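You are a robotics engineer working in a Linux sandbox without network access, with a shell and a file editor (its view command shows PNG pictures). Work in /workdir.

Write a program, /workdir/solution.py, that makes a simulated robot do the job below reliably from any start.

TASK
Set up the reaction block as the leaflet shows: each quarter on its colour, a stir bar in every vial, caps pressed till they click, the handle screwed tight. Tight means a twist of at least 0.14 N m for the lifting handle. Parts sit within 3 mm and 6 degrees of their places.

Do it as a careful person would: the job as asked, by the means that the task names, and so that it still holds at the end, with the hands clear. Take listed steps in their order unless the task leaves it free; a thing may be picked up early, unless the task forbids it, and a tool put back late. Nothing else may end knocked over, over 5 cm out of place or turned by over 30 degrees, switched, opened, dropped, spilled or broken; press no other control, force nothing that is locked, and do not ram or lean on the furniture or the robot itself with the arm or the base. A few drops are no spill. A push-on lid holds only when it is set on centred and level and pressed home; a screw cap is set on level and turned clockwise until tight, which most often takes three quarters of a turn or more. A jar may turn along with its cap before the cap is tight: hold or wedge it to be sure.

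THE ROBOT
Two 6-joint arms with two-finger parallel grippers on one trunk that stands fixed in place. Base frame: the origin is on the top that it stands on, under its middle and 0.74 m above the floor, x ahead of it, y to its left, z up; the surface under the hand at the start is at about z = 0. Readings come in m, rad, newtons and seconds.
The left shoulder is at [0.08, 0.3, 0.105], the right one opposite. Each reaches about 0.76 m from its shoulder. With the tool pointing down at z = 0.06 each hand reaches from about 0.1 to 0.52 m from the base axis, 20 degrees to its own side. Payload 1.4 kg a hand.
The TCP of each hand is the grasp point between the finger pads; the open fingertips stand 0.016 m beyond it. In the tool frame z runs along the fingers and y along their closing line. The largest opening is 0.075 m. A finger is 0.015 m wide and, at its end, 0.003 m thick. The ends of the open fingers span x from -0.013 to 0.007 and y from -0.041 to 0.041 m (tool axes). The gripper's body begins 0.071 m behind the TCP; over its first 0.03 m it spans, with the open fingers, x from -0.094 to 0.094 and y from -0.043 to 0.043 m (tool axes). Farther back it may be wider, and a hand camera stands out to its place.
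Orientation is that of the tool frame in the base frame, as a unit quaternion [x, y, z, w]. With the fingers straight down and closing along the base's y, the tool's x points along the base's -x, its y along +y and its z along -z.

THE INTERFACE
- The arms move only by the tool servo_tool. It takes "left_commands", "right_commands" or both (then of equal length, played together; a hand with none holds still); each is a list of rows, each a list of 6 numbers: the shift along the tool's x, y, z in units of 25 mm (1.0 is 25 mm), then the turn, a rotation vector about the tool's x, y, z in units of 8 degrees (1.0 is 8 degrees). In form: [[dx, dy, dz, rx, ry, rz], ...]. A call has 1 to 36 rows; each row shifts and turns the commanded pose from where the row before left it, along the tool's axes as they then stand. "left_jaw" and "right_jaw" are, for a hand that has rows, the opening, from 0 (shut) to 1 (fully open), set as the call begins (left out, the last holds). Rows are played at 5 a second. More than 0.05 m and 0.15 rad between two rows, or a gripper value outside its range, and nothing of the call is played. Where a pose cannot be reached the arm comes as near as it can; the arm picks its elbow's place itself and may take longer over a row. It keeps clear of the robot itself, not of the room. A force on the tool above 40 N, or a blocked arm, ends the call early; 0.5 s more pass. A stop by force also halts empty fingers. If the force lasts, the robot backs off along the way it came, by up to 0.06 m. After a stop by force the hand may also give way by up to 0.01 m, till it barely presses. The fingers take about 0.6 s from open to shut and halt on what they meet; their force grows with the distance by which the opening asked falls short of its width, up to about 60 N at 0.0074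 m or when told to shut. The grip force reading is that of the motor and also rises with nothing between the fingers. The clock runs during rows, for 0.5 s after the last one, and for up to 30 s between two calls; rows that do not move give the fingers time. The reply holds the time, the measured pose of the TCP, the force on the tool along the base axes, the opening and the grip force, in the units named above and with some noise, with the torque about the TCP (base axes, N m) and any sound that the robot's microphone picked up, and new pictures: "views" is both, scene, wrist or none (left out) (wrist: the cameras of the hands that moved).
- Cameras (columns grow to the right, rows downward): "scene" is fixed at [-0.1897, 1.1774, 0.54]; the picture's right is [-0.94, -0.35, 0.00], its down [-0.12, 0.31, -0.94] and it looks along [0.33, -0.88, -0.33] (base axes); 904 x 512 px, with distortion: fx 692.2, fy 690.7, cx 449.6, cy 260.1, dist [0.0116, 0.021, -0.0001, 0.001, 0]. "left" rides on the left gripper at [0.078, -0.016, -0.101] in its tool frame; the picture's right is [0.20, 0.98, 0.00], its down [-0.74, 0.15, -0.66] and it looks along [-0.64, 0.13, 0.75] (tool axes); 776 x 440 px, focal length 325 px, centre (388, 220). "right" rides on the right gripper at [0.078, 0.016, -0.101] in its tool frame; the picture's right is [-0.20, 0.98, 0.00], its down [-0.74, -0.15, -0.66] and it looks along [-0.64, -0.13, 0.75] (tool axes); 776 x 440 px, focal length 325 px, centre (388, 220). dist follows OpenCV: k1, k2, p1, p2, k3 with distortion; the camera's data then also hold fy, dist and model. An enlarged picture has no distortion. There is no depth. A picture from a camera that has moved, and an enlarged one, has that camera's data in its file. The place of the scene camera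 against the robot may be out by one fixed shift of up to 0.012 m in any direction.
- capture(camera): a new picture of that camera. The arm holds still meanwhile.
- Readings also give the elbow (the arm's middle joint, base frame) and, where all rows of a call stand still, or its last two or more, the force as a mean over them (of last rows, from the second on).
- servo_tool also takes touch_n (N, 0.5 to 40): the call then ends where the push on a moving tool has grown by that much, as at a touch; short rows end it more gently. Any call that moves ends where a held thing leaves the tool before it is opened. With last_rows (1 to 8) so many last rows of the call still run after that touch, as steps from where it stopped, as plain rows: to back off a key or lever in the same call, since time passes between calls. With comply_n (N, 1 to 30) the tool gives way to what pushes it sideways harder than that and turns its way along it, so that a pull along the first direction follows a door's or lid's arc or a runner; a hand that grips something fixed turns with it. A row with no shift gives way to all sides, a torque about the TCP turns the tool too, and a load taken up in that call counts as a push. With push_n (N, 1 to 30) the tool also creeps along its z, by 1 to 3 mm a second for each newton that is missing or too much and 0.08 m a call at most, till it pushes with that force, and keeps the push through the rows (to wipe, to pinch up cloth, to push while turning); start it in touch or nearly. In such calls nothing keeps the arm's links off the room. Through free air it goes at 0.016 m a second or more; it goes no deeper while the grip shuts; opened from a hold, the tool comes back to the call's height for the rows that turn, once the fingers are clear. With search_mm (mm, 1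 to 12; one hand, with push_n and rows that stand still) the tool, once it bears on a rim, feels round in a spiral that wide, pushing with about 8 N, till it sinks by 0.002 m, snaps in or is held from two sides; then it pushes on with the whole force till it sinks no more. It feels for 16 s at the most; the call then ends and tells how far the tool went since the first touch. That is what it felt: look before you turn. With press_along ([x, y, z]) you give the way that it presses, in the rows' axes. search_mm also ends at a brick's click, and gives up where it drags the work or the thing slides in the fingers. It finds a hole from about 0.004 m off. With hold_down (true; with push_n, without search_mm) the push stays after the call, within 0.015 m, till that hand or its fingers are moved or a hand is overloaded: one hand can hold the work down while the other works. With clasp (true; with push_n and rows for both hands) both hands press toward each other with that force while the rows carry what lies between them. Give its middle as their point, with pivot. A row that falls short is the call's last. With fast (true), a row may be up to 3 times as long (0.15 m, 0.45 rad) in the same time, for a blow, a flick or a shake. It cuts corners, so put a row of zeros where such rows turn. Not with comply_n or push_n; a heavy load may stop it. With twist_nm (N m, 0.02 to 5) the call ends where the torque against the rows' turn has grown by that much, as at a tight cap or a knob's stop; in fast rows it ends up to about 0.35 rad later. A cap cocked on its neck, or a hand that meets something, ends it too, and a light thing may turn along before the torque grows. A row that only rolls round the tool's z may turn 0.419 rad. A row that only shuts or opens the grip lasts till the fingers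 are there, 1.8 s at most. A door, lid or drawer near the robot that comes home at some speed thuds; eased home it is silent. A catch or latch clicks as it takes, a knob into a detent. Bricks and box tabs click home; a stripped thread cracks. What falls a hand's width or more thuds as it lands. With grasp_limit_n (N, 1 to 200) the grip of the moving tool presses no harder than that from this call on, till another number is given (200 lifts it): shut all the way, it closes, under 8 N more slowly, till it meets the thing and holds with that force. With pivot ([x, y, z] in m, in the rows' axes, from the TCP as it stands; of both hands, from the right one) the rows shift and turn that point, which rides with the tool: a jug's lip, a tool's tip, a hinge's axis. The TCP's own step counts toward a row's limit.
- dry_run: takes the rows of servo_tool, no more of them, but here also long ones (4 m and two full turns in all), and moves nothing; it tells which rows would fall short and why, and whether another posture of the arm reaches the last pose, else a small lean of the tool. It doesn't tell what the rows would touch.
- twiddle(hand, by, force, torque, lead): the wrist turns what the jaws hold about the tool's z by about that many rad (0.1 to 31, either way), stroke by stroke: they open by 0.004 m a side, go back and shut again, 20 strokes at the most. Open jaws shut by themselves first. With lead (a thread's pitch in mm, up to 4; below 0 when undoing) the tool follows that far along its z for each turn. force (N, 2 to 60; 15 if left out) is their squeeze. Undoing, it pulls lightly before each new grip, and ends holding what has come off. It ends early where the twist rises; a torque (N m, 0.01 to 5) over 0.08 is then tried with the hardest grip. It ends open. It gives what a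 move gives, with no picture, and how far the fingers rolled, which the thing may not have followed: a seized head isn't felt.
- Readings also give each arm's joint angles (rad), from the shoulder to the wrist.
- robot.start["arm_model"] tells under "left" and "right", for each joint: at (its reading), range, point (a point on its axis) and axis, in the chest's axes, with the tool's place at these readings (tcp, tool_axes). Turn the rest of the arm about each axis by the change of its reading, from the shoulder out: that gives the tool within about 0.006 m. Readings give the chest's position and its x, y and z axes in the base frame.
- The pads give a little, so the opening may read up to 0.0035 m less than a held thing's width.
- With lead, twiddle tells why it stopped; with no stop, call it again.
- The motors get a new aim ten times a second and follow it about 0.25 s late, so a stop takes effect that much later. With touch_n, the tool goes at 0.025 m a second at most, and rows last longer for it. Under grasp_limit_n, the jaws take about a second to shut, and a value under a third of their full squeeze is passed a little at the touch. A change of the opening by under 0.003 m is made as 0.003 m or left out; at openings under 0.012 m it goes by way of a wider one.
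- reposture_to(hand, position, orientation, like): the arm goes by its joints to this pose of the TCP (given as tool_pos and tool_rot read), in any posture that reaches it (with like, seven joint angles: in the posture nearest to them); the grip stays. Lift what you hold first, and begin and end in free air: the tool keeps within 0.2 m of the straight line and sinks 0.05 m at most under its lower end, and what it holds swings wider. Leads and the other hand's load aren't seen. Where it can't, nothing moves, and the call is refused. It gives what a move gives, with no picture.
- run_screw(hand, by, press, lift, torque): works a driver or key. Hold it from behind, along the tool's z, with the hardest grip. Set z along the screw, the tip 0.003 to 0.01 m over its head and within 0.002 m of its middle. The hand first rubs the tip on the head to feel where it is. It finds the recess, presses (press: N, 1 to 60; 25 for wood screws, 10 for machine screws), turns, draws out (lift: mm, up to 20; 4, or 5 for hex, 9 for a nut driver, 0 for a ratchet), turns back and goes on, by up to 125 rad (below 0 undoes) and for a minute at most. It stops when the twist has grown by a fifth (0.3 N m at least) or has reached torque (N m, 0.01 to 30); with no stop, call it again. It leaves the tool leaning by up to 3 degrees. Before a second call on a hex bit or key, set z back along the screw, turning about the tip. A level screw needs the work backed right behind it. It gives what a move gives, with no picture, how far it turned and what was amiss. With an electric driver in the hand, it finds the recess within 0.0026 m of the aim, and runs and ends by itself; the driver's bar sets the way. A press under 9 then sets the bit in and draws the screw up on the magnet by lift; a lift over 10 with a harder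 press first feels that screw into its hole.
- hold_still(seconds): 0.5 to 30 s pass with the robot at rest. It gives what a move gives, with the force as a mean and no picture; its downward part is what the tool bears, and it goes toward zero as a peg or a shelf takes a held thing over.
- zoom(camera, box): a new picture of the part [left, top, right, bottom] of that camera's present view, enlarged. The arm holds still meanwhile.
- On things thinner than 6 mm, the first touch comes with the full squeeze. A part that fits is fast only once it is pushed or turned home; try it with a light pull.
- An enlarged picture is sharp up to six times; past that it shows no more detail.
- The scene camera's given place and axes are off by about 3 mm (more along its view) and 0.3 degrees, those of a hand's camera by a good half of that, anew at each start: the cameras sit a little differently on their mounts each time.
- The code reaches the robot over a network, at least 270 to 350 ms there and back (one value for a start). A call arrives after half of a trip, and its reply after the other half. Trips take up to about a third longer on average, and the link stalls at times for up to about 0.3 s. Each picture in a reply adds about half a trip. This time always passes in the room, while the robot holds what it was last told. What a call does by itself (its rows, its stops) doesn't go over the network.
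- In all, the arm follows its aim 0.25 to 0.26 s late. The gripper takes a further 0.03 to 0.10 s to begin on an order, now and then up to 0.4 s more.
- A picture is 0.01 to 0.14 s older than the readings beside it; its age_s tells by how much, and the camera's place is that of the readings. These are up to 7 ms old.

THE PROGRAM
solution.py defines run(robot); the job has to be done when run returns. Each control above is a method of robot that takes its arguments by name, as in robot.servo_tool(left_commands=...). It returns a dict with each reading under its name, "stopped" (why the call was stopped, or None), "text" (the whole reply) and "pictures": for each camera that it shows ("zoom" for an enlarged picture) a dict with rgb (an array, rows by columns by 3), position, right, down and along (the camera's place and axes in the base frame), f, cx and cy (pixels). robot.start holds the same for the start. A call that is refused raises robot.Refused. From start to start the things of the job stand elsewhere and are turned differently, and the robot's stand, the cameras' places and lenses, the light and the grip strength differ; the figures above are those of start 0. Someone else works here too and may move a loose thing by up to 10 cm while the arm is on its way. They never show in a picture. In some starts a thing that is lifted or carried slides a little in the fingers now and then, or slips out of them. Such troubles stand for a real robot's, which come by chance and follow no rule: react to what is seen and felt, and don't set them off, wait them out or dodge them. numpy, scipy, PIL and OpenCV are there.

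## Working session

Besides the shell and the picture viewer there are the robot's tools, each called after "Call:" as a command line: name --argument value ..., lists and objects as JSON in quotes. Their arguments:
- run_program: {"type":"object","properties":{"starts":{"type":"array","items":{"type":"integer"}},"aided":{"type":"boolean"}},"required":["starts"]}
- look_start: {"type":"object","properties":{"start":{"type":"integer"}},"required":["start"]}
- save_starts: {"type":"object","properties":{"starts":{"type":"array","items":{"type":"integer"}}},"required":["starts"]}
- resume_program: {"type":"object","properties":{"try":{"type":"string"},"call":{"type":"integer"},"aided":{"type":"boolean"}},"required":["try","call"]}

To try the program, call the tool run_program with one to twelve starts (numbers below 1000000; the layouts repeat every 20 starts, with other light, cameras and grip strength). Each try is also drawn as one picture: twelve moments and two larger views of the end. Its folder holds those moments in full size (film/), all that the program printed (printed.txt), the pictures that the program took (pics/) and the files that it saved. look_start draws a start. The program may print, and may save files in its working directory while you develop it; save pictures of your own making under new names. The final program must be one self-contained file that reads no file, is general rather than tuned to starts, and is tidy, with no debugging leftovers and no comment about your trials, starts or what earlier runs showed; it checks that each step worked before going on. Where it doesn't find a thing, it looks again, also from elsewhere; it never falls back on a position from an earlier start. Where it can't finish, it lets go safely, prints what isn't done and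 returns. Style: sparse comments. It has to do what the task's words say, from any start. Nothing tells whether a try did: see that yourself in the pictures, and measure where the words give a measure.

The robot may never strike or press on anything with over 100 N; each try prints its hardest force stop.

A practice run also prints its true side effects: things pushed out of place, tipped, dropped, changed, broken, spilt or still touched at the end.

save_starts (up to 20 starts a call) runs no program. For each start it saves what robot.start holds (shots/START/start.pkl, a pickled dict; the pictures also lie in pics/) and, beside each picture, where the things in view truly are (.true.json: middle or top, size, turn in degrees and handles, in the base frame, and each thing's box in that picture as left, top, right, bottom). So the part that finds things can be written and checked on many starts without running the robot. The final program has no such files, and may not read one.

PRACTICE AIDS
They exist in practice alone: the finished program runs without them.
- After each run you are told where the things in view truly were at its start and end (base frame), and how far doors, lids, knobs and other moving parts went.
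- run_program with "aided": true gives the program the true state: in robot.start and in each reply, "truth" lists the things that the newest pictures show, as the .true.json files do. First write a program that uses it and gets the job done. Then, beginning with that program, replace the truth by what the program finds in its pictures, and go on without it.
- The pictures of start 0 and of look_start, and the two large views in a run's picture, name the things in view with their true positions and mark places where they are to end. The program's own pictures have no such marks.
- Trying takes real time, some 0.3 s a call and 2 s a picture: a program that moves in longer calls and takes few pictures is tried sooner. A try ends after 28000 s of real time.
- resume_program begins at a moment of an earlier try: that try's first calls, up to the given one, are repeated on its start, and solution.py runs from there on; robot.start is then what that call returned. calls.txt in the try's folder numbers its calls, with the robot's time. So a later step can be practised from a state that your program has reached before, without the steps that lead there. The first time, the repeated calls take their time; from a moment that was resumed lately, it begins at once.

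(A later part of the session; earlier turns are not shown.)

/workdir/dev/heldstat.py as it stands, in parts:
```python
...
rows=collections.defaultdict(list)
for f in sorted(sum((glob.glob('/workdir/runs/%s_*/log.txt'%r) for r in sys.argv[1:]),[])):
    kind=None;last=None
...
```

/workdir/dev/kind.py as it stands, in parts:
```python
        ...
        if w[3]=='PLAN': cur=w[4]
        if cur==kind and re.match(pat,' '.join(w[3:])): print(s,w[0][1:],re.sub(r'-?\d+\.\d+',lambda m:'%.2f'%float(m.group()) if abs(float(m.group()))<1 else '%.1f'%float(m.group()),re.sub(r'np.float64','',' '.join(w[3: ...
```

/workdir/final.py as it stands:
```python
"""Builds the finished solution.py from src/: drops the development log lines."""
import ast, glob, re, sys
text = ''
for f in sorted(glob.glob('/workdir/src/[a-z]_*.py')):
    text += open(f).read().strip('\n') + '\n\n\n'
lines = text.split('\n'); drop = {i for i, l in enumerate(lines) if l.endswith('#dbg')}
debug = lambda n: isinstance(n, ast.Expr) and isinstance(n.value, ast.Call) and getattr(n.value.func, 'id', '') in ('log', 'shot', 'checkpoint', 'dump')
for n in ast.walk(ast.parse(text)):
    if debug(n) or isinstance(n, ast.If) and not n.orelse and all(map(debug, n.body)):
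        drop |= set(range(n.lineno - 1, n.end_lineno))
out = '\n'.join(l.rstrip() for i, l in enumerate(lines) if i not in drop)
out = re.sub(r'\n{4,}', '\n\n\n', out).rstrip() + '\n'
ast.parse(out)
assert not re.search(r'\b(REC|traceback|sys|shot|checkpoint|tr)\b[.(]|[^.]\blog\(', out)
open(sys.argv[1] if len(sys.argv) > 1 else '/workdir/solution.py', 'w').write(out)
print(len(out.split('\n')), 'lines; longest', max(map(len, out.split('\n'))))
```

Call:
run_program --starts '[130,112,114,115,116,117,122,125,129,131,133,138]'

```text
start 130: the program ran to its end; ended at 1384 s after 644 calls; force stops 0; side effects: none; picture: runs/027_start130/film.png
truly, at the start (base frame, m): round stirrer middle [0.316, 0.174, 0.059], turned -88.0 degrees; insulating ring middle [0.422, 0.523, 0.02], turned 77.0 degrees; red quarter block middle [0.45, 0.35, 0.023], turned -90.0 degrees; glass vial middle [0.549, -0.11, 0.013], turned 93.0 degrees; yellow quarter block middle [0.251, 0.556, 0.023], turned 35.0 degrees; glass vial middle [0.41, -0.272, 0.031], turned 76.0 degrees; green quarter block middle [0.29, 0.34, 0.023], turned -90.0 degrees; glass vial middle [0.197, -0.208, 0.013], turned 86.0 degrees; blue quarter block middle [0.285, 0.435, 0.023], turned -90.0 degrees; glass vial middle [0.477, -0.014, 0.037], turned 31.0 degrees; temperature probe middle [0.364, 0.309, 0.056], turned -90.0 degrees; vial cap middle [0.411, -0.138, 0.012], turned 178.0 degrees; vial cap middle [0.292, -0.277, 0.006], turned -84.0 degrees; lifting handle middle [0.365, 0.38, 0.043], turned -90.0 degrees; red hose middle [0.43, -0.338, 0.01]; blue hose middle [0.43, -0.385, 0.01]
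truly, at the end (base frame, m): round stirrer middle [0.316, 0.174, 0.059], turned -88.0 degrees; insulating ring middle [0.338, 0.175, 0.08], turned 21.0 degrees; red quarter block middle [0.371, 0.143, 0.089], turned -88.0 degrees; glass vial middle [0.312, 0.148, 0.108], turned 157.0 degrees; short stir bar middle [0.309, 0.201, 0.084], turned -131.0 degrees; yellow quarter block middle [0.368, 0.207, 0.089], turned 2.0 degrees; glass vial middle [0.311, 0.2, 0.108], turned 161.0 degrees; short stir bar middle [0.366, 0.15, 0.084], turned -104.0 degrees; green quarter block middle [0.306, 0.206, 0.089], turned 92.0 degrees; glass vial middle [0.365, 0.148, 0.108], turned 88.0 degrees; short stir bar middle [0.363, 0.207, 0.084], turned -167.0 degrees; blue quarter block middle [0.308, 0.142, 0.089], turned -177.0 degrees; glass vial middle [0.364, 0.202, 0.108], turned -71.0 degrees; short stir bar middle [0.311, 0.149, 0.084], turned -33.0 degrees; temperature probe middle [0.35, 0.121, 0.127], turned -93.0 degrees; vial cap middle [0.364, 0.202, 0.137], turned -26.0 degrees

start 112: the program ran to its end; ended at 1420 s after 672 calls; force stops 0; side effects: none; picture: runs/027_start112/film.png
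truly, at the start (base frame, m): round stirrer middle [0.334, 0.069, 0.059], turned -96.0 degrees; insulating ring middle [0.456, 0.433, 0.02], turned -53.0 degrees; red quarter block middle [0.45, 0.25, 0.023], turned -90.0 degrees; glass vial middle [0.414, -0.09, 0.037], turned -114.0 degrees; yellow quarter block middle [0.27, 0.48, 0.023], turned 109.0 degrees; glass vial middle [0.542, -0.25, 0.013], turned 96.0 degrees; short stir bar middle [0.285, -0.155, 0.018], turned -90.0 degrees; green quarter block middle [0.29, 0.24, 0.023], turned -90.0 degrees; glass vial middle [0.384, -0.381, 0.031], turned 143.0 degrees; short stir bar middle [0.285, -0.225, 0.018], turned -90.0 degrees; blue quarter block middle [0.285, 0.335, 0.023], turned -90.0 degrees; glass vial middle [0.444, -0.263, 0.037], turned -171.0 degrees; short stir bar middle [0.285, -0.295, 0.018], turned -90.0 degrees; temperature probe middle [0.364, 0.209, 0.056], turned -90.0 degrees; vial cap middle [0.481, -0.181, 0.012], turned 134.0 degrees; vial cap middle [0.439, -0.353, 0.009], turned -105.0 degrees
truly, at the end (base frame, m): round stirrer middle [0.334, 0.069, 0.059], turned -96.0 degrees; insulating ring middle [0.356, 0.067, 0.08], turned -109.0 degrees; red quarter block middle [0.384, 0.033, 0.089], turned -96.0 degrees; glass vial middle [0.385, 0.09, 0.108], turned 145.0 degrees; yellow quarter block middle [0.39, 0.095, 0.089], turned -5.0 degrees; glass vial middle [0.326, 0.043, 0.108], turned -177.0 degrees; short stir bar middle [0.387, 0.095, 0.084], turned 166.0 degrees; green quarter block middle [0.327, 0.101, 0.089], turned 85.0 degrees; glass vial middle [0.379, 0.039, 0.108], turned -18.0 degrees; short stir bar middle [0.325, 0.043, 0.084], turned -51.0 degrees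; blue quarter block middle [0.321, 0.038, 0.089], turned 175.0 degrees; glass vial middle [0.331, 0.096, 0.108], turned -111.0 degrees; temperature probe middle [0.361, 0.013, 0.127], turned -81.0 degrees; vial cap middle [0.385, 0.09, 0.137], turned 69.0 degrees; vial cap middle [0.379, 0.039, 0.137], turned -136.0 degrees; vial cap middle [0.326, 0.043, 0.137], turned -27.0 degrees

start 114: the program ran to its end; ended at 1263 s after 580 calls; force stops 0; side effects: none; picture: runs/027_start114/film.png
truly, at the start (base frame, m): round stirrer middle [0.365, 0.026, 0.059], turned 83.0 degrees; insulating ring middle [0.442, 0.422, 0.019], turned 69.0 degrees; red quarter block middle [0.45, 0.2, 0.023], turned -90.0 degrees; glass vial middle [0.426, -0.122, 0.037], turned 176.0 degrees; yellow quarter block middle [0.274, 0.421, 0.023], turned -59.0 degrees; glass vial middle [0.33, -0.213, 0.037], turned 98.0 degrees; short stir bar middle [0.285, -0.205, 0.018], turned -90.0 degrees; green quarter block middle [0.29, 0.19, 0.023], turned -90.0 degrees; glass vial middle [0.409, -0.34, 0.037], turned -22.0 degrees; short stir bar middle [0.285, -0.275, 0.018], turned -90.0 degrees; blue quarter block middle [0.285, 0.285, 0.023], turned -90.0 degrees; glass vial middle [0.259, -0.419, 0.031], turned 83.0 degrees; short stir bar middle [0.285, -0.345, 0.018], turned -90.0 degrees; temperature probe middle [0.364, 0.159, 0.056], turned -90.0 degrees; vial cap middle [0.371, -0.104, 0.012], turned -80.0 degrees; vial cap middle [0.504, -0.242, 0.011], turned 155.0 degrees
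truly, at the end (base frame, m): round stirrer middle [0.312, 0.033, 0.059], turned 84.0 degrees; insulating ring middle [0.289, 0.036, 0.08], turned 2.0 degrees; red quarter block middle [0.262, 0.07, 0.089], turned 85.0 degrees; glass vial middle [0.266, 0.065, 0.108], turned 151.0 degrees; short stir bar middle [0.318, 0.06, 0.084], turned 163.0 degrees; yellow quarter block middle [0.255, 0.007, 0.089], turned 174.0 degrees; glass vial middle [0.318, 0.059, 0.108], turned 47.0 degrees; short stir bar middle [0.265, 0.01, 0.084], turned -90.0 degrees; green quarter block middle [0.317, 0.001, 0.089], turned -96.0 degrees; glass vial middle [0.261, 0.012, 0.108], turned 27.0 degrees; short stir bar middle [0.268, 0.064, 0.084], turned 99.0 degrees; blue quarter block middle [0.324, 0.064, 0.089], turned -6.0 degrees; glass vial middle [0.313, 0.006, 0.108], turned 133.0 degrees; temperature probe middle [0.286, 0.089, 0.127], turned -112.0 degrees; vial cap middle [0.266, 0.065, 0.137], turned -131.0 degrees; vial cap middle [0.261, 0.012, 0.137], turned 158.0 degrees

start 115: the program ran to its end; ended at 1325 s after 639 calls; force stops 0; side effects: none; picture: runs/027_start115/film.png
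truly, at the start (base frame, m): round stirrer middle [0.198, 0.019, 0.059], turned -84.0 degrees; insulating ring middle [0.333, 0.361, 0.02], turned -81.0 degrees; red quarter block middle [0.357, 0.2, 0.023], turned -179.0 degrees; glass vial middle [0.442, -0.308, 0.013], turned -82.0 degrees; short stir bar middle [0.185, -0.135, 0.018], turned -90.0 degrees; yellow quarter block middle [0.19, 0.454, 0.02], turned 33.0 degrees; glass vial middle [0.312, -0.187, 0.037], turned -8.0 degrees; short stir bar middle [0.185, -0.205, 0.018], turned -90.0 degrees; green quarter block middle [0.148, 0.177, 0.023], turned 126.0 degrees; glass vial middle [0.399, -0.238, 0.037], turned -128.0 degrees; short stir bar middle [0.185, -0.275, 0.018], turned -90.0 degrees; blue quarter block middle [0.185, 0.285, 0.023], turned -90.0 degrees; glass vial middle [0.396, -0.425, 0.031], turned -95.0 degrees; short stir bar middle [0.185, -0.345, 0.018], turned -90.0 degrees; vial cap middle [0.27, -0.135, 0.012], turned -90.0 degrees; vial cap middle [0.288, -0.434, 0.006], turned -122.0 degrees
truly, at the end (base frame, m): round stirrer middle [0.198, 0.019, 0.059], turned -84.0 degrees; insulating ring middle [0.221, 0.022, 0.08], turned -153.0 degrees; red quarter block middle [0.255, -0.007, 0.089], turned -84.0 degrees; glass vial middle [0.249, -0.002, 0.108], turned 116.0 degrees; short stir bar middle [0.244, 0.05, 0.084], turned 156.0 degrees; yellow quarter block middle [0.248, 0.057, 0.089], turned 6.0 degrees; glass vial middle [0.244, 0.051, 0.108], turned -66.0 degrees; short stir bar middle [0.191, 0.042, 0.084], turned 138.0 degrees; green quarter block middle [0.186, 0.049, 0.089], turned 96.0 degrees; glass vial middle [0.191, 0.045, 0.108], turned -132.0 degrees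; short stir bar middle [0.196, -0.008, 0.084], turned -148.0 degrees; blue quarter block middle [0.192, -0.013, 0.089], turned -174.0 degrees; glass vial middle [0.196, -0.008, 0.108], turned -22.0 degrees; short stir bar middle [0.248, -0.003, 0.084], turned -159.0 degrees; temperature probe middle [0.234, -0.03, 0.127], turned -118.0 degrees; vial cap middle [0.191, 0.045, 0.137], turned -108.0 degrees

start 116: the program ran to its end; ended at 1284 s after 593 calls; force stops 0; side effects: none; picture: runs/027_start116/film.png
truly, at the start (base frame, m): round stirrer middle [0.308, 0.114, 0.059], turned -88.0 degrees; insulating ring middle [0.493, 0.494, 0.018], turned 54.0 degrees; red quarter block middle [0.451, 0.326, 0.023], turned -44.0 degrees; short stir bar middle [0.285, -0.035, 0.018], turned -90.0 degrees; yellow quarter block middle [0.229, 0.492, 0.021], turned 138.0 degrees; glass vial middle [0.308, -0.325, 0.013], turned 6.0 degrees; short stir bar middle [0.285, -0.105, 0.018], turned -90.0 degrees; green quarter block middle [0.29, 0.29, 0.023], turned -90.0 degrees; glass vial middle [0.345, -0.095, 0.037], turned -178.0 degrees; short stir bar middle [0.285, -0.175, 0.018], turned -90.0 degrees; blue quarter block middle [0.285, 0.385, 0.023], turned -90.0 degrees; glass vial middle [0.449, -0.324, 0.031], turned -127.0 degrees; temperature probe middle [0.364, 0.259, 0.056], turned -90.0 degrees; vial cap middle [0.352, -0.007, 0.012], turned 159.0 degrees; vial cap middle [0.379, -0.3, 0.01], turned 6.0 degrees; vial cap middle [0.246, -0.126, 0.012], turned -3.0 degrees
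truly, at the end (base frame, m): round stirrer middle [0.308, 0.114, 0.059], turned -88.0 degrees; insulating ring middle [0.331, 0.116, 0.08], turned 4.0 degrees; red quarter block middle [0.363, 0.085, 0.089], turned -88.0 degrees; glass vial middle [0.305, 0.088, 0.108], turned 31.0 degrees; short stir bar middle [0.302, 0.142, 0.084], turned -131.0 degrees; yellow quarter block middle [0.361, 0.148, 0.089], turned 2.0 degrees; glass vial middle [0.357, 0.09, 0.108], turned 138.0 degrees; short stir bar middle [0.356, 0.087, 0.084], turned -134.0 degrees; green quarter block middle [0.298, 0.145, 0.089], turned 93.0 degrees; glass vial middle [0.357, 0.142, 0.108], turned 89.0 degrees; short stir bar middle [0.356, 0.142, 0.084], turned -174.0 degrees; blue quarter block middle [0.3, 0.082, 0.089], turned -177.0 degrees; glass vial middle [0.303, 0.141, 0.108], turned -41.0 degrees; short stir bar middle [0.307, 0.091, 0.084], turned -64.0 degrees; temperature probe middle [0.344, 0.064, 0.127], turned -83.0 degrees; vial cap middle [0.303, 0.141, 0.137], turned 154.0 degrees

start 117: the program ran to its end; ended at 1310 s after 608 calls; force stops 0; side effects: none; picture: runs/027_start117/film.png
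truly, at the start (base frame, m): round stirrer middle [0.284, 0.011, 0.059], turned -88.0 degrees; insulating ring middle [0.415, 0.409, 0.019], turned -51.0 degrees; red quarter block middle [0.402, 0.245, 0.023], turned 127.0 degrees; glass vial middle [0.431, -0.118, 0.037], turned 121.0 degrees; yellow quarter block middle [0.203, 0.407, 0.023], turned 149.0 degrees; glass vial middle [0.401, -0.166, 0.037], turned 98.0 degrees; green quarter block middle [0.24, 0.19, 0.023], turned -90.0 degrees; glass vial middle [0.372, -0.212, 0.037], turned 118.0 degrees; blue quarter block middle [0.235, 0.285, 0.023], turned -90.0 degrees; glass vial middle [0.364, -0.431, 0.013], turned -12.0 degrees; temperature probe middle [0.314, 0.159, 0.056], turned -90.0 degrees; vial cap middle [0.293, -0.136, 0.012], turned -65.0 degrees; vial cap middle [0.23, -0.398, 0.01], turned 117.0 degrees; vial cap middle [0.292, -0.267, 0.012], turned 44.0 degrees; vial cap middle [0.327, -0.32, 0.012], turned -179.0 degrees; lifting handle middle [0.304, 0.253, 0.043], turned 30.0 degrees
truly, at the end (base frame, m): round stirrer middle [0.284, 0.011, 0.059], turned -88.0 degrees; insulating ring middle [0.307, 0.013, 0.08], turned -120.0 degrees; red quarter block middle [0.339, -0.018, 0.089], turned -89.0 degrees; glass vial middle [0.281, -0.015, 0.108], turned 135.0 degrees; short stir bar middle [0.336, 0.036, 0.084], turned -128.0 degrees; yellow quarter block middle [0.337, 0.044, 0.089], turned 2.0 degrees; glass vial middle [0.332, 0.039, 0.108], turned 23.0 degrees; short stir bar middle [0.335, -0.013, 0.084], turned -160.0 degrees; green quarter block middle [0.275, 0.043, 0.089], turned 91.0 degrees; glass vial middle [0.281, 0.039, 0.108], turned 2.0 degrees; short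 stir bar middle [0.279, -0.014, 0.084], turned 84.0 degrees; blue quarter block middle [0.276, -0.021, 0.089], turned -178.0 degrees; glass vial middle [0.334, -0.013, 0.108], turned 175.0 degrees; short stir bar middle [0.279, 0.04, 0.084], turned 87.0 degrees; temperature probe middle [0.319, -0.038, 0.127], turned -106.0 degrees; vial cap middle [0.281, -0.015, 0.137], turned -44.0 degrees

start 122: the program ran to its end; ended at 1293 s after 599 calls; force stops 0; side effects: none; picture: runs/027_start122/film.png
truly, at the start (base frame, m): round stirrer middle [0.316, 0.126, 0.059], turned -95.0 degrees; insulating ring middle [0.472, 0.501, 0.019], turned 93.0 degrees; red quarter block middle [0.44, 0.31, 0.023], turned -59.0 degrees; glass vial middle [0.496, -0.034, 0.037], turned 28.0 degrees; short stir bar middle [0.285, -0.035, 0.018], turned -90.0 degrees; yellow quarter block middle [0.247, 0.504, 0.023], turned 71.0 degrees; glass vial middle [0.397, -0.249, 0.037], turned 140.0 degrees; short stir bar middle [0.285, -0.105, 0.018], turned -90.0 degrees; green quarter block middle [0.29, 0.29, 0.023], turned -90.0 degrees; glass vial middle [0.365, -0.329, 0.031], turned 0.0 degrees; blue quarter block middle [0.285, 0.385, 0.023], turned -90.0 degrees; glass vial middle [0.479, -0.324, 0.031], turned 72.0 degrees; short stir bar middle [0.285, -0.245, 0.018], turned -90.0 degrees; temperature probe middle [0.364, 0.259, 0.056], turned -90.0 degrees; vial cap middle [0.357, -0.002, 0.012], turned -107.0 degrees; vial cap middle [0.323, -0.059, 0.012], turned -26.0 degrees
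truly, at the end (base frame, m): round stirrer middle [0.316, 0.126, 0.059], turned -95.0 degrees; insulating ring middle [0.338, 0.124, 0.08], turned 39.0 degrees; red quarter block middle [0.366, 0.089, 0.089], turned -95.0 degrees; glass vial middle [0.367, 0.147, 0.108], turned -81.0 degrees; short stir bar middle [0.313, 0.154, 0.084], turned -132.0 degrees; yellow quarter block middle [0.373, 0.153, 0.089], turned -5.0 degrees; glass vial middle [0.314, 0.154, 0.108], turned 180.0 degrees; short stir bar middle [0.369, 0.148, 0.084], turned -178.0 degrees; green quarter block middle [0.31, 0.159, 0.089], turned 84.0 degrees; glass vial middle [0.362, 0.095, 0.108], turned 32.0 degrees; short stir bar middle [0.359, 0.094, 0.084], turned 31.0 degrees; blue quarter block middle [0.304, 0.095, 0.089], turned 175.0 degrees; glass vial middle [0.309, 0.1, 0.108], turned 114.0 degrees; short stir bar middle [0.309, 0.102, 0.084], turned -52.0 degrees; temperature probe middle [0.344, 0.071, 0.127], turned -87.0 degrees; vial cap middle [0.367, 0.147, 0.137], turned 105.0 degrees

start 125: the program ran to its end; ended at 1339 s after 648 calls; force stops 0; side effects: none; picture: runs/027_start125/film.png
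truly, at the start (base frame, m): round stirrer middle [0.326, 0.02, 0.059], turned -90.0 degrees; insulating ring middle [0.492, 0.364, 0.02], turned 111.0 degrees; red quarter block middle [0.448, 0.209, 0.023], turned -89.0 degrees; glass vial middle [0.541, -0.236, 0.013], turned 99.0 degrees; short stir bar middle [0.285, -0.135, 0.018], turned -90.0 degrees; yellow quarter block middle [0.249, 0.412, 0.023], turned -168.0 degrees; glass vial middle [0.341, -0.275, 0.037], turned -146.0 degrees; short stir bar middle [0.285, -0.205, 0.018], turned -90.0 degrees; glass vial middle [0.386, -0.432, 0.031], turned -1.0 degrees; short stir bar middle [0.285, -0.275, 0.018], turned -90.0 degrees; blue quarter block middle [0.256, 0.308, 0.023], turned 34.0 degrees; glass vial middle [0.253, -0.288, 0.037], turned 102.0 degrees; short stir bar middle [0.285, -0.345, 0.018], turned -90.0 degrees; temperature probe middle [0.363, 0.167, 0.056], turned -89.0 degrees; vial cap middle [0.357, -0.093, 0.012], turned 83.0 degrees; vial cap middle [0.245, -0.2, 0.012], turned 96.0 degrees
truly, at the end (base frame, m): round stirrer middle [0.326, 0.02, 0.059], turned -90.0 degrees; insulating ring middle [0.348, 0.02, 0.08], turned 63.0 degrees; red quarter block middle [0.379, -0.011, 0.089], turned -90.0 degrees; glass vial middle [0.32, -0.005, 0.108], turned 106.0 degrees; short stir bar middle [0.375, 0.044, 0.084], turned 180.0 degrees; yellow quarter block middle [0.379, 0.051, 0.089], turned 0.0 degrees; glass vial middle [0.321, 0.047, 0.108], turned -91.0 degrees; short stir bar middle [0.321, 0.048, 0.084], turned -56.0 degrees; green quarter block middle [0.316, 0.052, 0.089], turned 90.0 degrees; glass vial middle [0.374, -0.006, 0.108], turned 55.0 degrees; short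 stir bar middle [0.377, -0.004, 0.084], turned 117.0 degrees; blue quarter block middle [0.315, -0.011, 0.089], turned 179.0 degrees; glass vial middle [0.375, 0.046, 0.108], turned 90.0 degrees; short stir bar middle [0.32, -0.004, 0.084], turned -52.0 degrees; temperature probe middle [0.358, -0.033, 0.127], turned -102.0 degrees; vial cap middle [0.32, -0.005, 0.137], turned 38.0 degrees

start 129: the program ran to its end; ended at 1411 s after 637 calls; force stops 0; side effects: none; picture: runs/027_start129/film.png
truly, at the start (base frame, m): round stirrer middle [0.326, 0.12, 0.059], turned -90.0 degrees; insulating ring middle [0.475, 0.436, 0.02], turned 89.0 degrees; red quarter block middle [0.452, 0.296, 0.023], turned -124.0 degrees; glass vial middle [0.484, -0.046, 0.037], turned 30.0 degrees; yellow quarter block middle [0.252, 0.504, 0.023], turned 179.0 degrees; glass vial middle [0.475, -0.146, 0.037], turned 119.0 degrees; short stir bar middle [0.285, -0.105, 0.018], turned -90.0 degrees; green quarter block middle [0.236, 0.263, 0.023], turned 60.0 degrees; glass vial middle [0.202, -0.258, 0.013], turned 90.0 degrees; short stir bar middle [0.285, -0.175, 0.018], turned -90.0 degrees; blue quarter block middle [0.257, 0.41, 0.023], turned 15.0 degrees; glass vial middle [0.477, -0.213, 0.037], turned 92.0 degrees; temperature probe middle [0.353, 0.252, 0.056], turned -87.0 degrees; vial cap middle [0.36, -0.205, 0.012], turned -56.0 degrees; vial cap middle [0.416, -0.324, 0.006], turned 177.0 degrees; vial cap middle [0.319, -0.295, 0.011], turned 70.0 degrees
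truly, at the end (base frame, m): round stirrer middle [0.326, 0.12, 0.059], turned -90.0 degrees; insulating ring middle [0.348, 0.12, 0.08], turned 40.0 degrees; red quarter block middle [0.38, 0.089, 0.089], turned -90.0 degrees; glass vial middle [0.375, 0.147, 0.108], turned -41.0 degrees; short stir bar middle [0.32, 0.148, 0.084], turned -138.0 degrees; yellow quarter block middle [0.379, 0.152, 0.089], turned 1.0 degrees; glass vial middle [0.323, 0.146, 0.108], turned 148.0 degrees; short stir bar middle [0.375, 0.147, 0.084], turned -177.0 degrees; green quarter block middle [0.317, 0.151, 0.089], turned 90.0 degrees; glass vial middle [0.321, 0.095, 0.108], turned -25.0 degrees; short stir bar middle [0.376, 0.093, 0.084], turned -2.0 degrees; blue quarter block middle [0.316, 0.089, 0.089], turned 179.0 degrees; glass vial middle [0.375, 0.095, 0.108], turned -88.0 degrees; short stir bar middle [0.318, 0.092, 0.084], turned -48.0 degrees; temperature probe middle [0.359, 0.069, 0.127], turned -83.0 degrees; vial cap middle [0.375, 0.147, 0.137], turned 98.0 degrees

start 131: the program ran to its end; ended at 1318 s after 635 calls; force stops 0; side effects: none; picture: runs/027_start131/film.png
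truly, at the start (base frame, m): round stirrer middle [0.326, 0.07, 0.059], turned -90.0 degrees; insulating ring middle [0.49, 0.402, 0.02], turned -96.0 degrees; red quarter block middle [0.45, 0.25, 0.023], turned -90.0 degrees; glass vial middle [0.407, -0.101, 0.037], turned 176.0 degrees; yellow quarter block middle [0.285, 0.43, 0.023], turned -90.0 degrees; glass vial middle [0.47, -0.378, 0.013], turned -178.0 degrees; green quarter block middle [0.251, 0.217, 0.023], turned -83.0 degrees; glass vial middle [0.373, -0.285, 0.037], turned 93.0 degrees; short stir bar middle [0.285, -0.225, 0.018], turned -90.0 degrees; blue quarter block middle [0.286, 0.309, 0.023], turned -127.0 degrees; glass vial middle [0.266, -0.381, 0.031], turned -30.0 degrees; short stir bar middle [0.285, -0.295, 0.018], turned -90.0 degrees; temperature probe middle [0.364, 0.209, 0.056], turned -90.0 degrees; vial cap middle [0.385, -0.05, 0.012], turned 171.0 degrees; vial cap middle [0.359, -0.215, 0.012], turned 35.0 degrees; vial cap middle [0.491, -0.17, 0.012], turned 70.0 degrees
truly, at the end (base frame, m): round stirrer middle [0.265, 0.053, 0.059], turned -89.0 degrees; insulating ring middle [0.288, 0.053, 0.08], turned -156.0 degrees; red quarter block middle [0.319, 0.022, 0.089], turned -89.0 degrees; glass vial middle [0.314, 0.08, 0.108], turned 179.0 degrees; short stir bar middle [0.259, 0.081, 0.084], turned -134.0 degrees; yellow quarter block middle [0.318, 0.085, 0.089], turned 1.0 degrees; glass vial middle [0.313, 0.027, 0.108], turned -53.0 degrees; short stir bar middle [0.314, 0.08, 0.084], turned 172.0 degrees; green quarter block middle [0.255, 0.084, 0.089], turned 92.0 degrees; glass vial middle [0.262, 0.026, 0.108], turned 141.0 degrees; blue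 quarter block middle [0.257, 0.021, 0.089], turned -179.0 degrees; glass vial middle [0.261, 0.079, 0.108], turned -109.0 degrees; temperature probe middle [0.299, 0.0, 0.127], turned -77.0 degrees; vial cap middle [0.313, 0.027, 0.137], turned 155.0 degrees; vial cap middle [0.314, 0.08, 0.137], turned 70.0 degrees; vial cap middle [0.262, 0.026, 0.137], turned 95.0 degrees

start 133: the program ran to its end; ended at 1545 s after 750 calls; force stops 0; side effects: none; picture: runs/027_start133/film.png
truly, at the start (base frame, m): round stirrer middle [0.308, 0.122, 0.059], turned -94.0 degrees; insulating ring middle [0.425, 0.499, 0.02], turned -92.0 degrees; red quarter block middle [0.46, 0.366, 0.023], turned -15.0 degrees; glass vial middle [0.455, -0.035, 0.037], turned -90.0 degrees; short stir bar middle [0.285, -0.035, 0.018], turned -90.0 degrees; yellow quarter block middle [0.275, 0.52, 0.023], turned -165.0 degrees; glass vial middle [0.374, -0.232, 0.037], turned -62.0 degrees; short stir bar middle [0.285, -0.105, 0.018], turned -90.0 degrees; green quarter block middle [0.301, 0.288, 0.023], turned -88.0 degrees; glass vial middle [0.361, -0.326, 0.031], turned -175.0 degrees; short stir bar middle [0.285, -0.175, 0.018], turned -90.0 degrees; blue quarter block middle [0.294, 0.383, 0.023], turned -88.0 degrees; glass vial middle [0.499, -0.28, 0.037], turned 63.0 degrees; short stir bar middle [0.285, -0.245, 0.018], turned -90.0 degrees; temperature probe middle [0.376, 0.26, 0.056], turned -88.0 degrees; vial cap middle [0.367, -0.009, 0.012], turned 132.0 degrees
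truly, at the end (base frame, m): round stirrer middle [0.308, 0.122, 0.059], turned -94.0 degrees; insulating ring middle [0.33, 0.121, 0.08], turned -157.0 degrees; red quarter block middle [0.36, 0.087, 0.089], turned -95.0 degrees; yellow quarter block middle [0.364, 0.151, 0.089], turned -4.0 degrees; glass vial middle [0.355, 0.092, 0.108], turned 28.0 degrees; green quarter block middle [0.301, 0.155, 0.089], turned 86.0 degrees; glass vial middle [0.305, 0.149, 0.108], turned 109.0 degrees; blue quarter block middle [0.298, 0.09, 0.089], turned 176.0 degrees; glass vial middle [0.304, 0.095, 0.108], turned 101.0 degrees; temperature probe middle [0.337, 0.067, 0.127], turned -146.0 degrees; vial cap middle [0.358, 0.145, 0.137], turned 13.0 degrees; vial cap middle [0.304, 0.095, 0.137], turned 87.0 degrees; vial cap middle [0.355, 0.092, 0.137], turned 116.0 degrees; vial cap middle [0.305, 0.149, 0.137], turned 80.0 degrees; lifting handle middle [0.33, 0.121, 0.143], turned 39.0 degrees; blue coupling middle [0.25, -0.435, 0.014], turned -126.0 degrees

start 138: the program ran to its end; ended at 1414 s after 655 calls; force stops 0; side effects: none; picture: runs/027_start138/film.png
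truly, at the start (base frame, m): round stirrer middle [0.324, 0.163, 0.059], turned -91.0 degrees; insulating ring middle [0.468, 0.526, 0.019], turned 176.0 degrees; red quarter block middle [0.427, 0.377, 0.023], turned 18.0 degrees; glass vial middle [0.496, 0.047, 0.037], turned -66.0 degrees; short stir bar middle [0.285, 0.015, 0.018], turned -90.0 degrees; yellow quarter block middle [0.27, 0.575, 0.023], turned 30.0 degrees; glass vial middle [0.312, -0.28, 0.031], turned 62.0 degrees; short stir bar middle [0.285, -0.055, 0.018], turned -90.0 degrees; green quarter block middle [0.234, 0.302, 0.023], turned -145.0 degrees; glass vial middle [0.245, -0.207, 0.037], turned -31.0 degrees; short stir bar middle [0.285, -0.125, 0.018], turned -90.0 degrees; blue quarter block middle [0.268, 0.424, 0.023], turned -88.0 degrees; glass vial middle [0.49, -0.192, 0.037], turned -3.0 degrees; short stir bar middle [0.285, -0.195, 0.018], turned -90.0 degrees; temperature probe middle [0.35, 0.301, 0.056], turned -88.0 degrees; vial cap middle [0.37, 0.015, 0.012], turned -90.0 degrees
truly, at the end (base frame, m): round stirrer middle [0.324, 0.163, 0.059], turned -91.0 degrees; insulating ring middle [0.346, 0.162, 0.08], turned 114.0 degrees; red quarter block middle [0.377, 0.13, 0.089], turned -91.0 degrees; glass vial middle [0.373, 0.187, 0.108], turned 178.0 degrees; yellow quarter block middle [0.379, 0.193, 0.089], turned -1.0 degrees; glass vial middle [0.32, 0.135, 0.108], turned 118.0 degrees; short stir bar middle [0.376, 0.134, 0.084], turned -109.0 degrees; green quarter block middle [0.316, 0.195, 0.089], turned 89.0 degrees; glass vial middle [0.321, 0.189, 0.108], turned 13.0 degrees; short stir bar middle [0.371, 0.191, 0.084], turned -164.0 degrees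; blue quarter block middle [0.314, 0.131, 0.089], turned 179.0 degrees; glass vial middle [0.371, 0.136, 0.108], turned 87.0 degrees; temperature probe middle [0.356, 0.11, 0.127], turned -95.0 degrees; vial cap middle [0.373, 0.187, 0.137], turned -16.0 degrees; vial cap middle [0.371, 0.136, 0.137], turned 46.0 degrees; vial cap middle [0.321, 0.19, 0.137], turned -55.0 degrees
```

```bash
cd /workdir; grep -E "CHAOS|TROUBLE|LOST|seek|STOPPED|Hopeless:|follow" runs/027*/log.txt | grep -v "torque grew" | cut -c10-150 | sed 's/np.float64//g; s/\/log.txt//'; grep -h "\] bar (" runs/027*/log.txt | sed 's/.*bar (np.float64(//' | cut -c1-4 | sort | head -5 | tr '\n' ' '; grep -c "\] bar " runs/027*/log.txt | cut -d: -f2 | tr '\n' ' '; echo; for d in runs/027*; do grep "\] stroke " $d/log.txt | tail -1 | cut -c1-150; done
```

```text
start112:[513 1129 cpu107] seek 0 (array([ 0.417, -0.117,  0.009]), (1.2343416940490815), (0.86)) None
start112:[513 1129 cpu107] TROUBLE a part was not where it had been
start114:[530 1175 cpu111] TROUBLE a part had shifted
start115:[146 305 cpu36] TROUBLE the part slid in the fingers
start117:[507 1127 cpu109] seek 0 (array([ 0.268, -0.237,  0.01 ]), (0.585915690311015), (0.86)) None
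start117:[507 1127 cpu109] TROUBLE a part was not where it had been
start125:[345 784 cpu65] seek 0 None None
start125:[347 786 cpu65] seek 1 None None
start125:[349 790 cpu66] seek 2 (array([ 0.404, -0.423,  0.032]), (1.079366210373142), (0.52)) None
start125:[349 790 cpu66] TROUBLE a part was not where it had been
start125:[371 839 cpu81] TROUBLE a part had shifted
start131:[266 656 cpu52] seek 0 None None
start131:[268 659 cpu52] seek 1 (array([ 0.395, -0.109,  0.036]), (0.5142811455484724), (0.73)) None
start131:[268 659 cpu52] TROUBLE a part was not where it had been
start131:[373 859 cpu88] TROUBLE the part slid in the fingers
start133:[114 243 cpu25] STOPPED stopped in row 5 (left hand): the held thing left the tool; the commanded pose is now the measured o
start133:[114 243 cpu25] LOST Quarter [303.656 294.481  57.834]
start133:[119 249 cpu25] seek 0 None None
start133:[121 252 cpu44] seek 1 (array([0.285, 0.297, 0.02 ]), (1.473852990258952), (0.62)) None
start133:[123 274 cpu44] TROUBLE a part had shifted
start133:[130 287 cpu46] seek 0 (array([0.288, 0.294, 0.02 ]), (4.852086829155501), (0.67)) None
start133:[130 287 cpu46] TROUBLE a part was not where it had been
start133:[139 307 cpu47] STOPPED stopped in row 5 (left hand): the held thing left the tool; the commanded pose is now the measured o
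start133:[139 307 cpu47] LOST Quarter [283.411 262.445  83.717]
start133:[144 314 cpu47] seek 0 None None
start133:[146 318 cpu65] seek 1 (array([0.277, 0.278, 0.02 ]), (2.59328577421611), (0.67)) None
start133:[231 478 cpu75] TROUBLE a part did not come to rest in its seat
start133:[244 501 cpu79] TROUBLE the part slid in the fingers
start133:[251 511 cpu80] TROUBLE the part in the hand does not lie as it should
start133:[257 520 cpu82] TROUBLE the part in the hand does not lie as it should
start133:[263 529 cpu83] TROUBLE the part in the hand does not lie as it should
start133:[265 533 cpu84] TROUBLE a part did not go in
start133:[590 1279 cpu154] seek 0 (array([ 0.142, -0.238,  0.005]), (1.8305220798241895), (0.91)) None
start133:[590 1279 cpu154] TROUBLE a part was not where it had been
start133:[727 1511 cpu172] TROUBLE a part caught on its seat
start138:[140 305 cpu28] STOPPED stopped in row 5 (left hand): the held thing left the tool; the commanded pose is now the measured o
start138:[140 305 cpu28] LOST Quarter [276.696 566.049  54.48 ]
start138:[145 312 cpu28] seek 0 None None
start138:[147 315 cpu47] seek 1 (array([0.283, 0.585, 0.017]), (8.194975081941788), (0.96)) None
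start138:[523 1174 cpu116] TROUBLE the part slid in the fingers
start138:[540 1203 cpu117] TROUBLE a part caught on its seat
0.28 0.33 0.36 0.37 0.38 8 8 8 8 8 9 8 8 8 8 8 8 
[280 669 cpu39] stroke 4.0367 0.5978 [-0.898  0.223  0.418] [-3.4   3.6   0.5  -0.07  0.02 -0.12] 0.027
[250 627 cpu40] stroke 4.0385 2.1586 [3.577 0.432 1.925] [-0.4   3.   -2.8   0.17  0.07 -0.14] 0.0267
[243 594 cpu42] stroke 4.0375 1.3374 [0.248 0.526 2.113] [ 0.1   1.2   0.7   0.03  0.04 -0.12] 0.0267
[236 590 cpu37] stroke 4.0157 3.5978 [-1.968 -0.627 -0.906] [-0.1   0.7   0.    0.15  0.06 -0.01] 0.0266
[272 651 cpu38] stroke 4.0155 3.9408 [2.876 0.338 3.297] [-0.6  -0.9  -0.9  -0.07 -0.05 -0.08] 0.027
[235 602 cpu37] stroke 4.0552 0.953 [ 0.18   1.242 -0.814] [-1.    2.3   0.4  -0.09  0.01 -0.13] 0.0266
[273 642 cpu39] stroke 4.0051 0.8553 [2.068 0.658 1.154] [ 0.4   0.3  -0.9   0.08  0.05 -0.13] 0.0271
[260 657 cpu40] stroke 4.029 1.0917 [-0.514  0.536  0.76 ] [-2.9   1.8  -0.1   0.05  0.07 -0.16] 0.027
[243 602 cpu34] stroke 3.9939 4.1542 [-1.751 -1.015  0.195] [-2.5   2.7  -0.5   0.07  0.1  -0.12] 0.0268
[258 636 cpu43] stroke 4.0012 4.6024 [0.603 0.293 1.733] [ 0.   -0.1   0.4   0.37  0.18  0.05] 0.027
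[361 829 cpu91] stroke 4.0259 5.5607 [-1.827 -1.163  0.241] [ 0.3   1.1   1.2   0.01 -0.05 -0.08] 0.0268
[258 666 cpu53] stroke 4.0475 1.9357 [ 0.624  2.487 -0.033] [ 0.1   0.3   0.9  -0.01 -0.04 -0.05] 0.0269
```

```bash
cd /workdir && cp -r src old/src_027 && python3 final.py && python3 dev/lint.py solution.py; wc solution.py; awk 'length>140' solution.py | wc -l; grep -nE "log\(|shot\(|REC|open\(|pickle|truth" solution.py | head; cp solution.py old/final_028.py
```

```text
2522 lines; longest 140
unused in edges {'eye'}
never read set() set()
undefined set()
long []
  2521  16200 126706 solution.py
0
1163:    logs = np.log(np.asarray(rgb, np.float32) + 6)
2134:                self.reopen(seat.below)
2143:    def reopen(self, seat):
2464:                self.reopen(seat.below)
```

```bash
cd /workdir && diff old/final_025.py <(cat solution.py) | head -300
```

```text
1380c1380
<     """Points near the centre, at any height, round which all views show the part's paint."""
---
>     """Points near the centre, at any height, round which all views show the part's paint. A ring has none in its middle."""
1387,1389c1387,1389
<         for offset in spots(0.071, 0, 12) if isinstance(shape, Ring) else [0]:
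<             uv = view.pixel(P + offset)
<             sums += view.open_at(uv) * [np.sqrt(view.pick(like, uv)), np.ones(len(P))]
---
>         for offset in np.vstack([spots(0.071, 0, 12), spots(0.03, 0, 5)]) if isinstance(shape, Ring) else [0 * EZ]:
>             uv, hollow = view.pixel(P + offset), 0 < norm(offset) < 0.05
>             sums += view.open_at(uv) * [np.sqrt(view.pick(like, uv)) * (-1.5 if hollow else 1), np.full(len(P), not hollow)]
1947,1949c1947,1950
<         for shape in self.shapes:
<             missing = shape.count - sum(p.shape is shape for p in self.parts)
<             if missing:
---
>         """Adds the parts that are missing from the list. Where the two hands' pictures disagree, those of one may do."""
>         for shape, arms in itertools.product(self.shapes, (self.arms, self.arms[:1], self.arms[1:])):
>             missing, chosen = shape.count - sum(p.shape is shape for p in self.parts), [v for v in views if v.arm in arms]
>             if missing and chosen:
1951c1952
<                 self.parts += detect(shape, views, known, self.places(shape))[:missing]
---
>                 self.parts += detect(shape, chosen, known, self.places(shape))[:missing]
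2122c2123
<         """Looks into the vial, and round about if it seems empty."""
---
>         """Looks into the vial. If it seems empty, looks with the other hand too, and then round about."""
2125,2134c2126,2140
<         view = self.look_down(arm, part.middle, 0.04, [vial, part])
<         self.align(view, 0.005)
<         colours = self.floor_colours(view, vial)
<         if len(colours) > 60 and likeness(colours, seat.below.below.shape.paint).mean() > 0.7:
<             self.reopen(seat.below)
<             raise Trouble("a vial had left its hole")
<         if len(colours) <= 60 or np.ptp(np.percentile(tones(colours)[:, 0], [4, 96])) < 0.2:
<             if self.seek(arm, part, True):
<                 return False
<             self.parts.append(part)
---
>         for hand in sorted(self.arms, key=lambda other: other is not arm):
>             try:
>                 view, arm = self.look_down(hand, part.middle, 0.04, [vial, part]), hand
>             except Trouble:
>                 continue
>             self.align(view, 0.005)
>             colours = self.floor_colours(view, vial)
>             if len(colours) > 60 and likeness(colours, seat.below.below.shape.paint).mean() > 0.7:
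>                 self.reopen(seat.below)
>                 raise Trouble("a vial had left its hole")
>             if len(colours) > 60 and np.ptp(np.percentile(tones(colours)[:, 0], [4, 96])) > 0.2:
>                 return True
>         if self.seek(arm, part, True):
>             return False
>         self.parts.append(part)
2432a2439
>         wanted = 1 if any(p.seat for p in self.parts if p.shape is seat.shape) else seat.shape.count
2434c2441
<             if not loose():
---
>             if len(loose()) < wanted:
```

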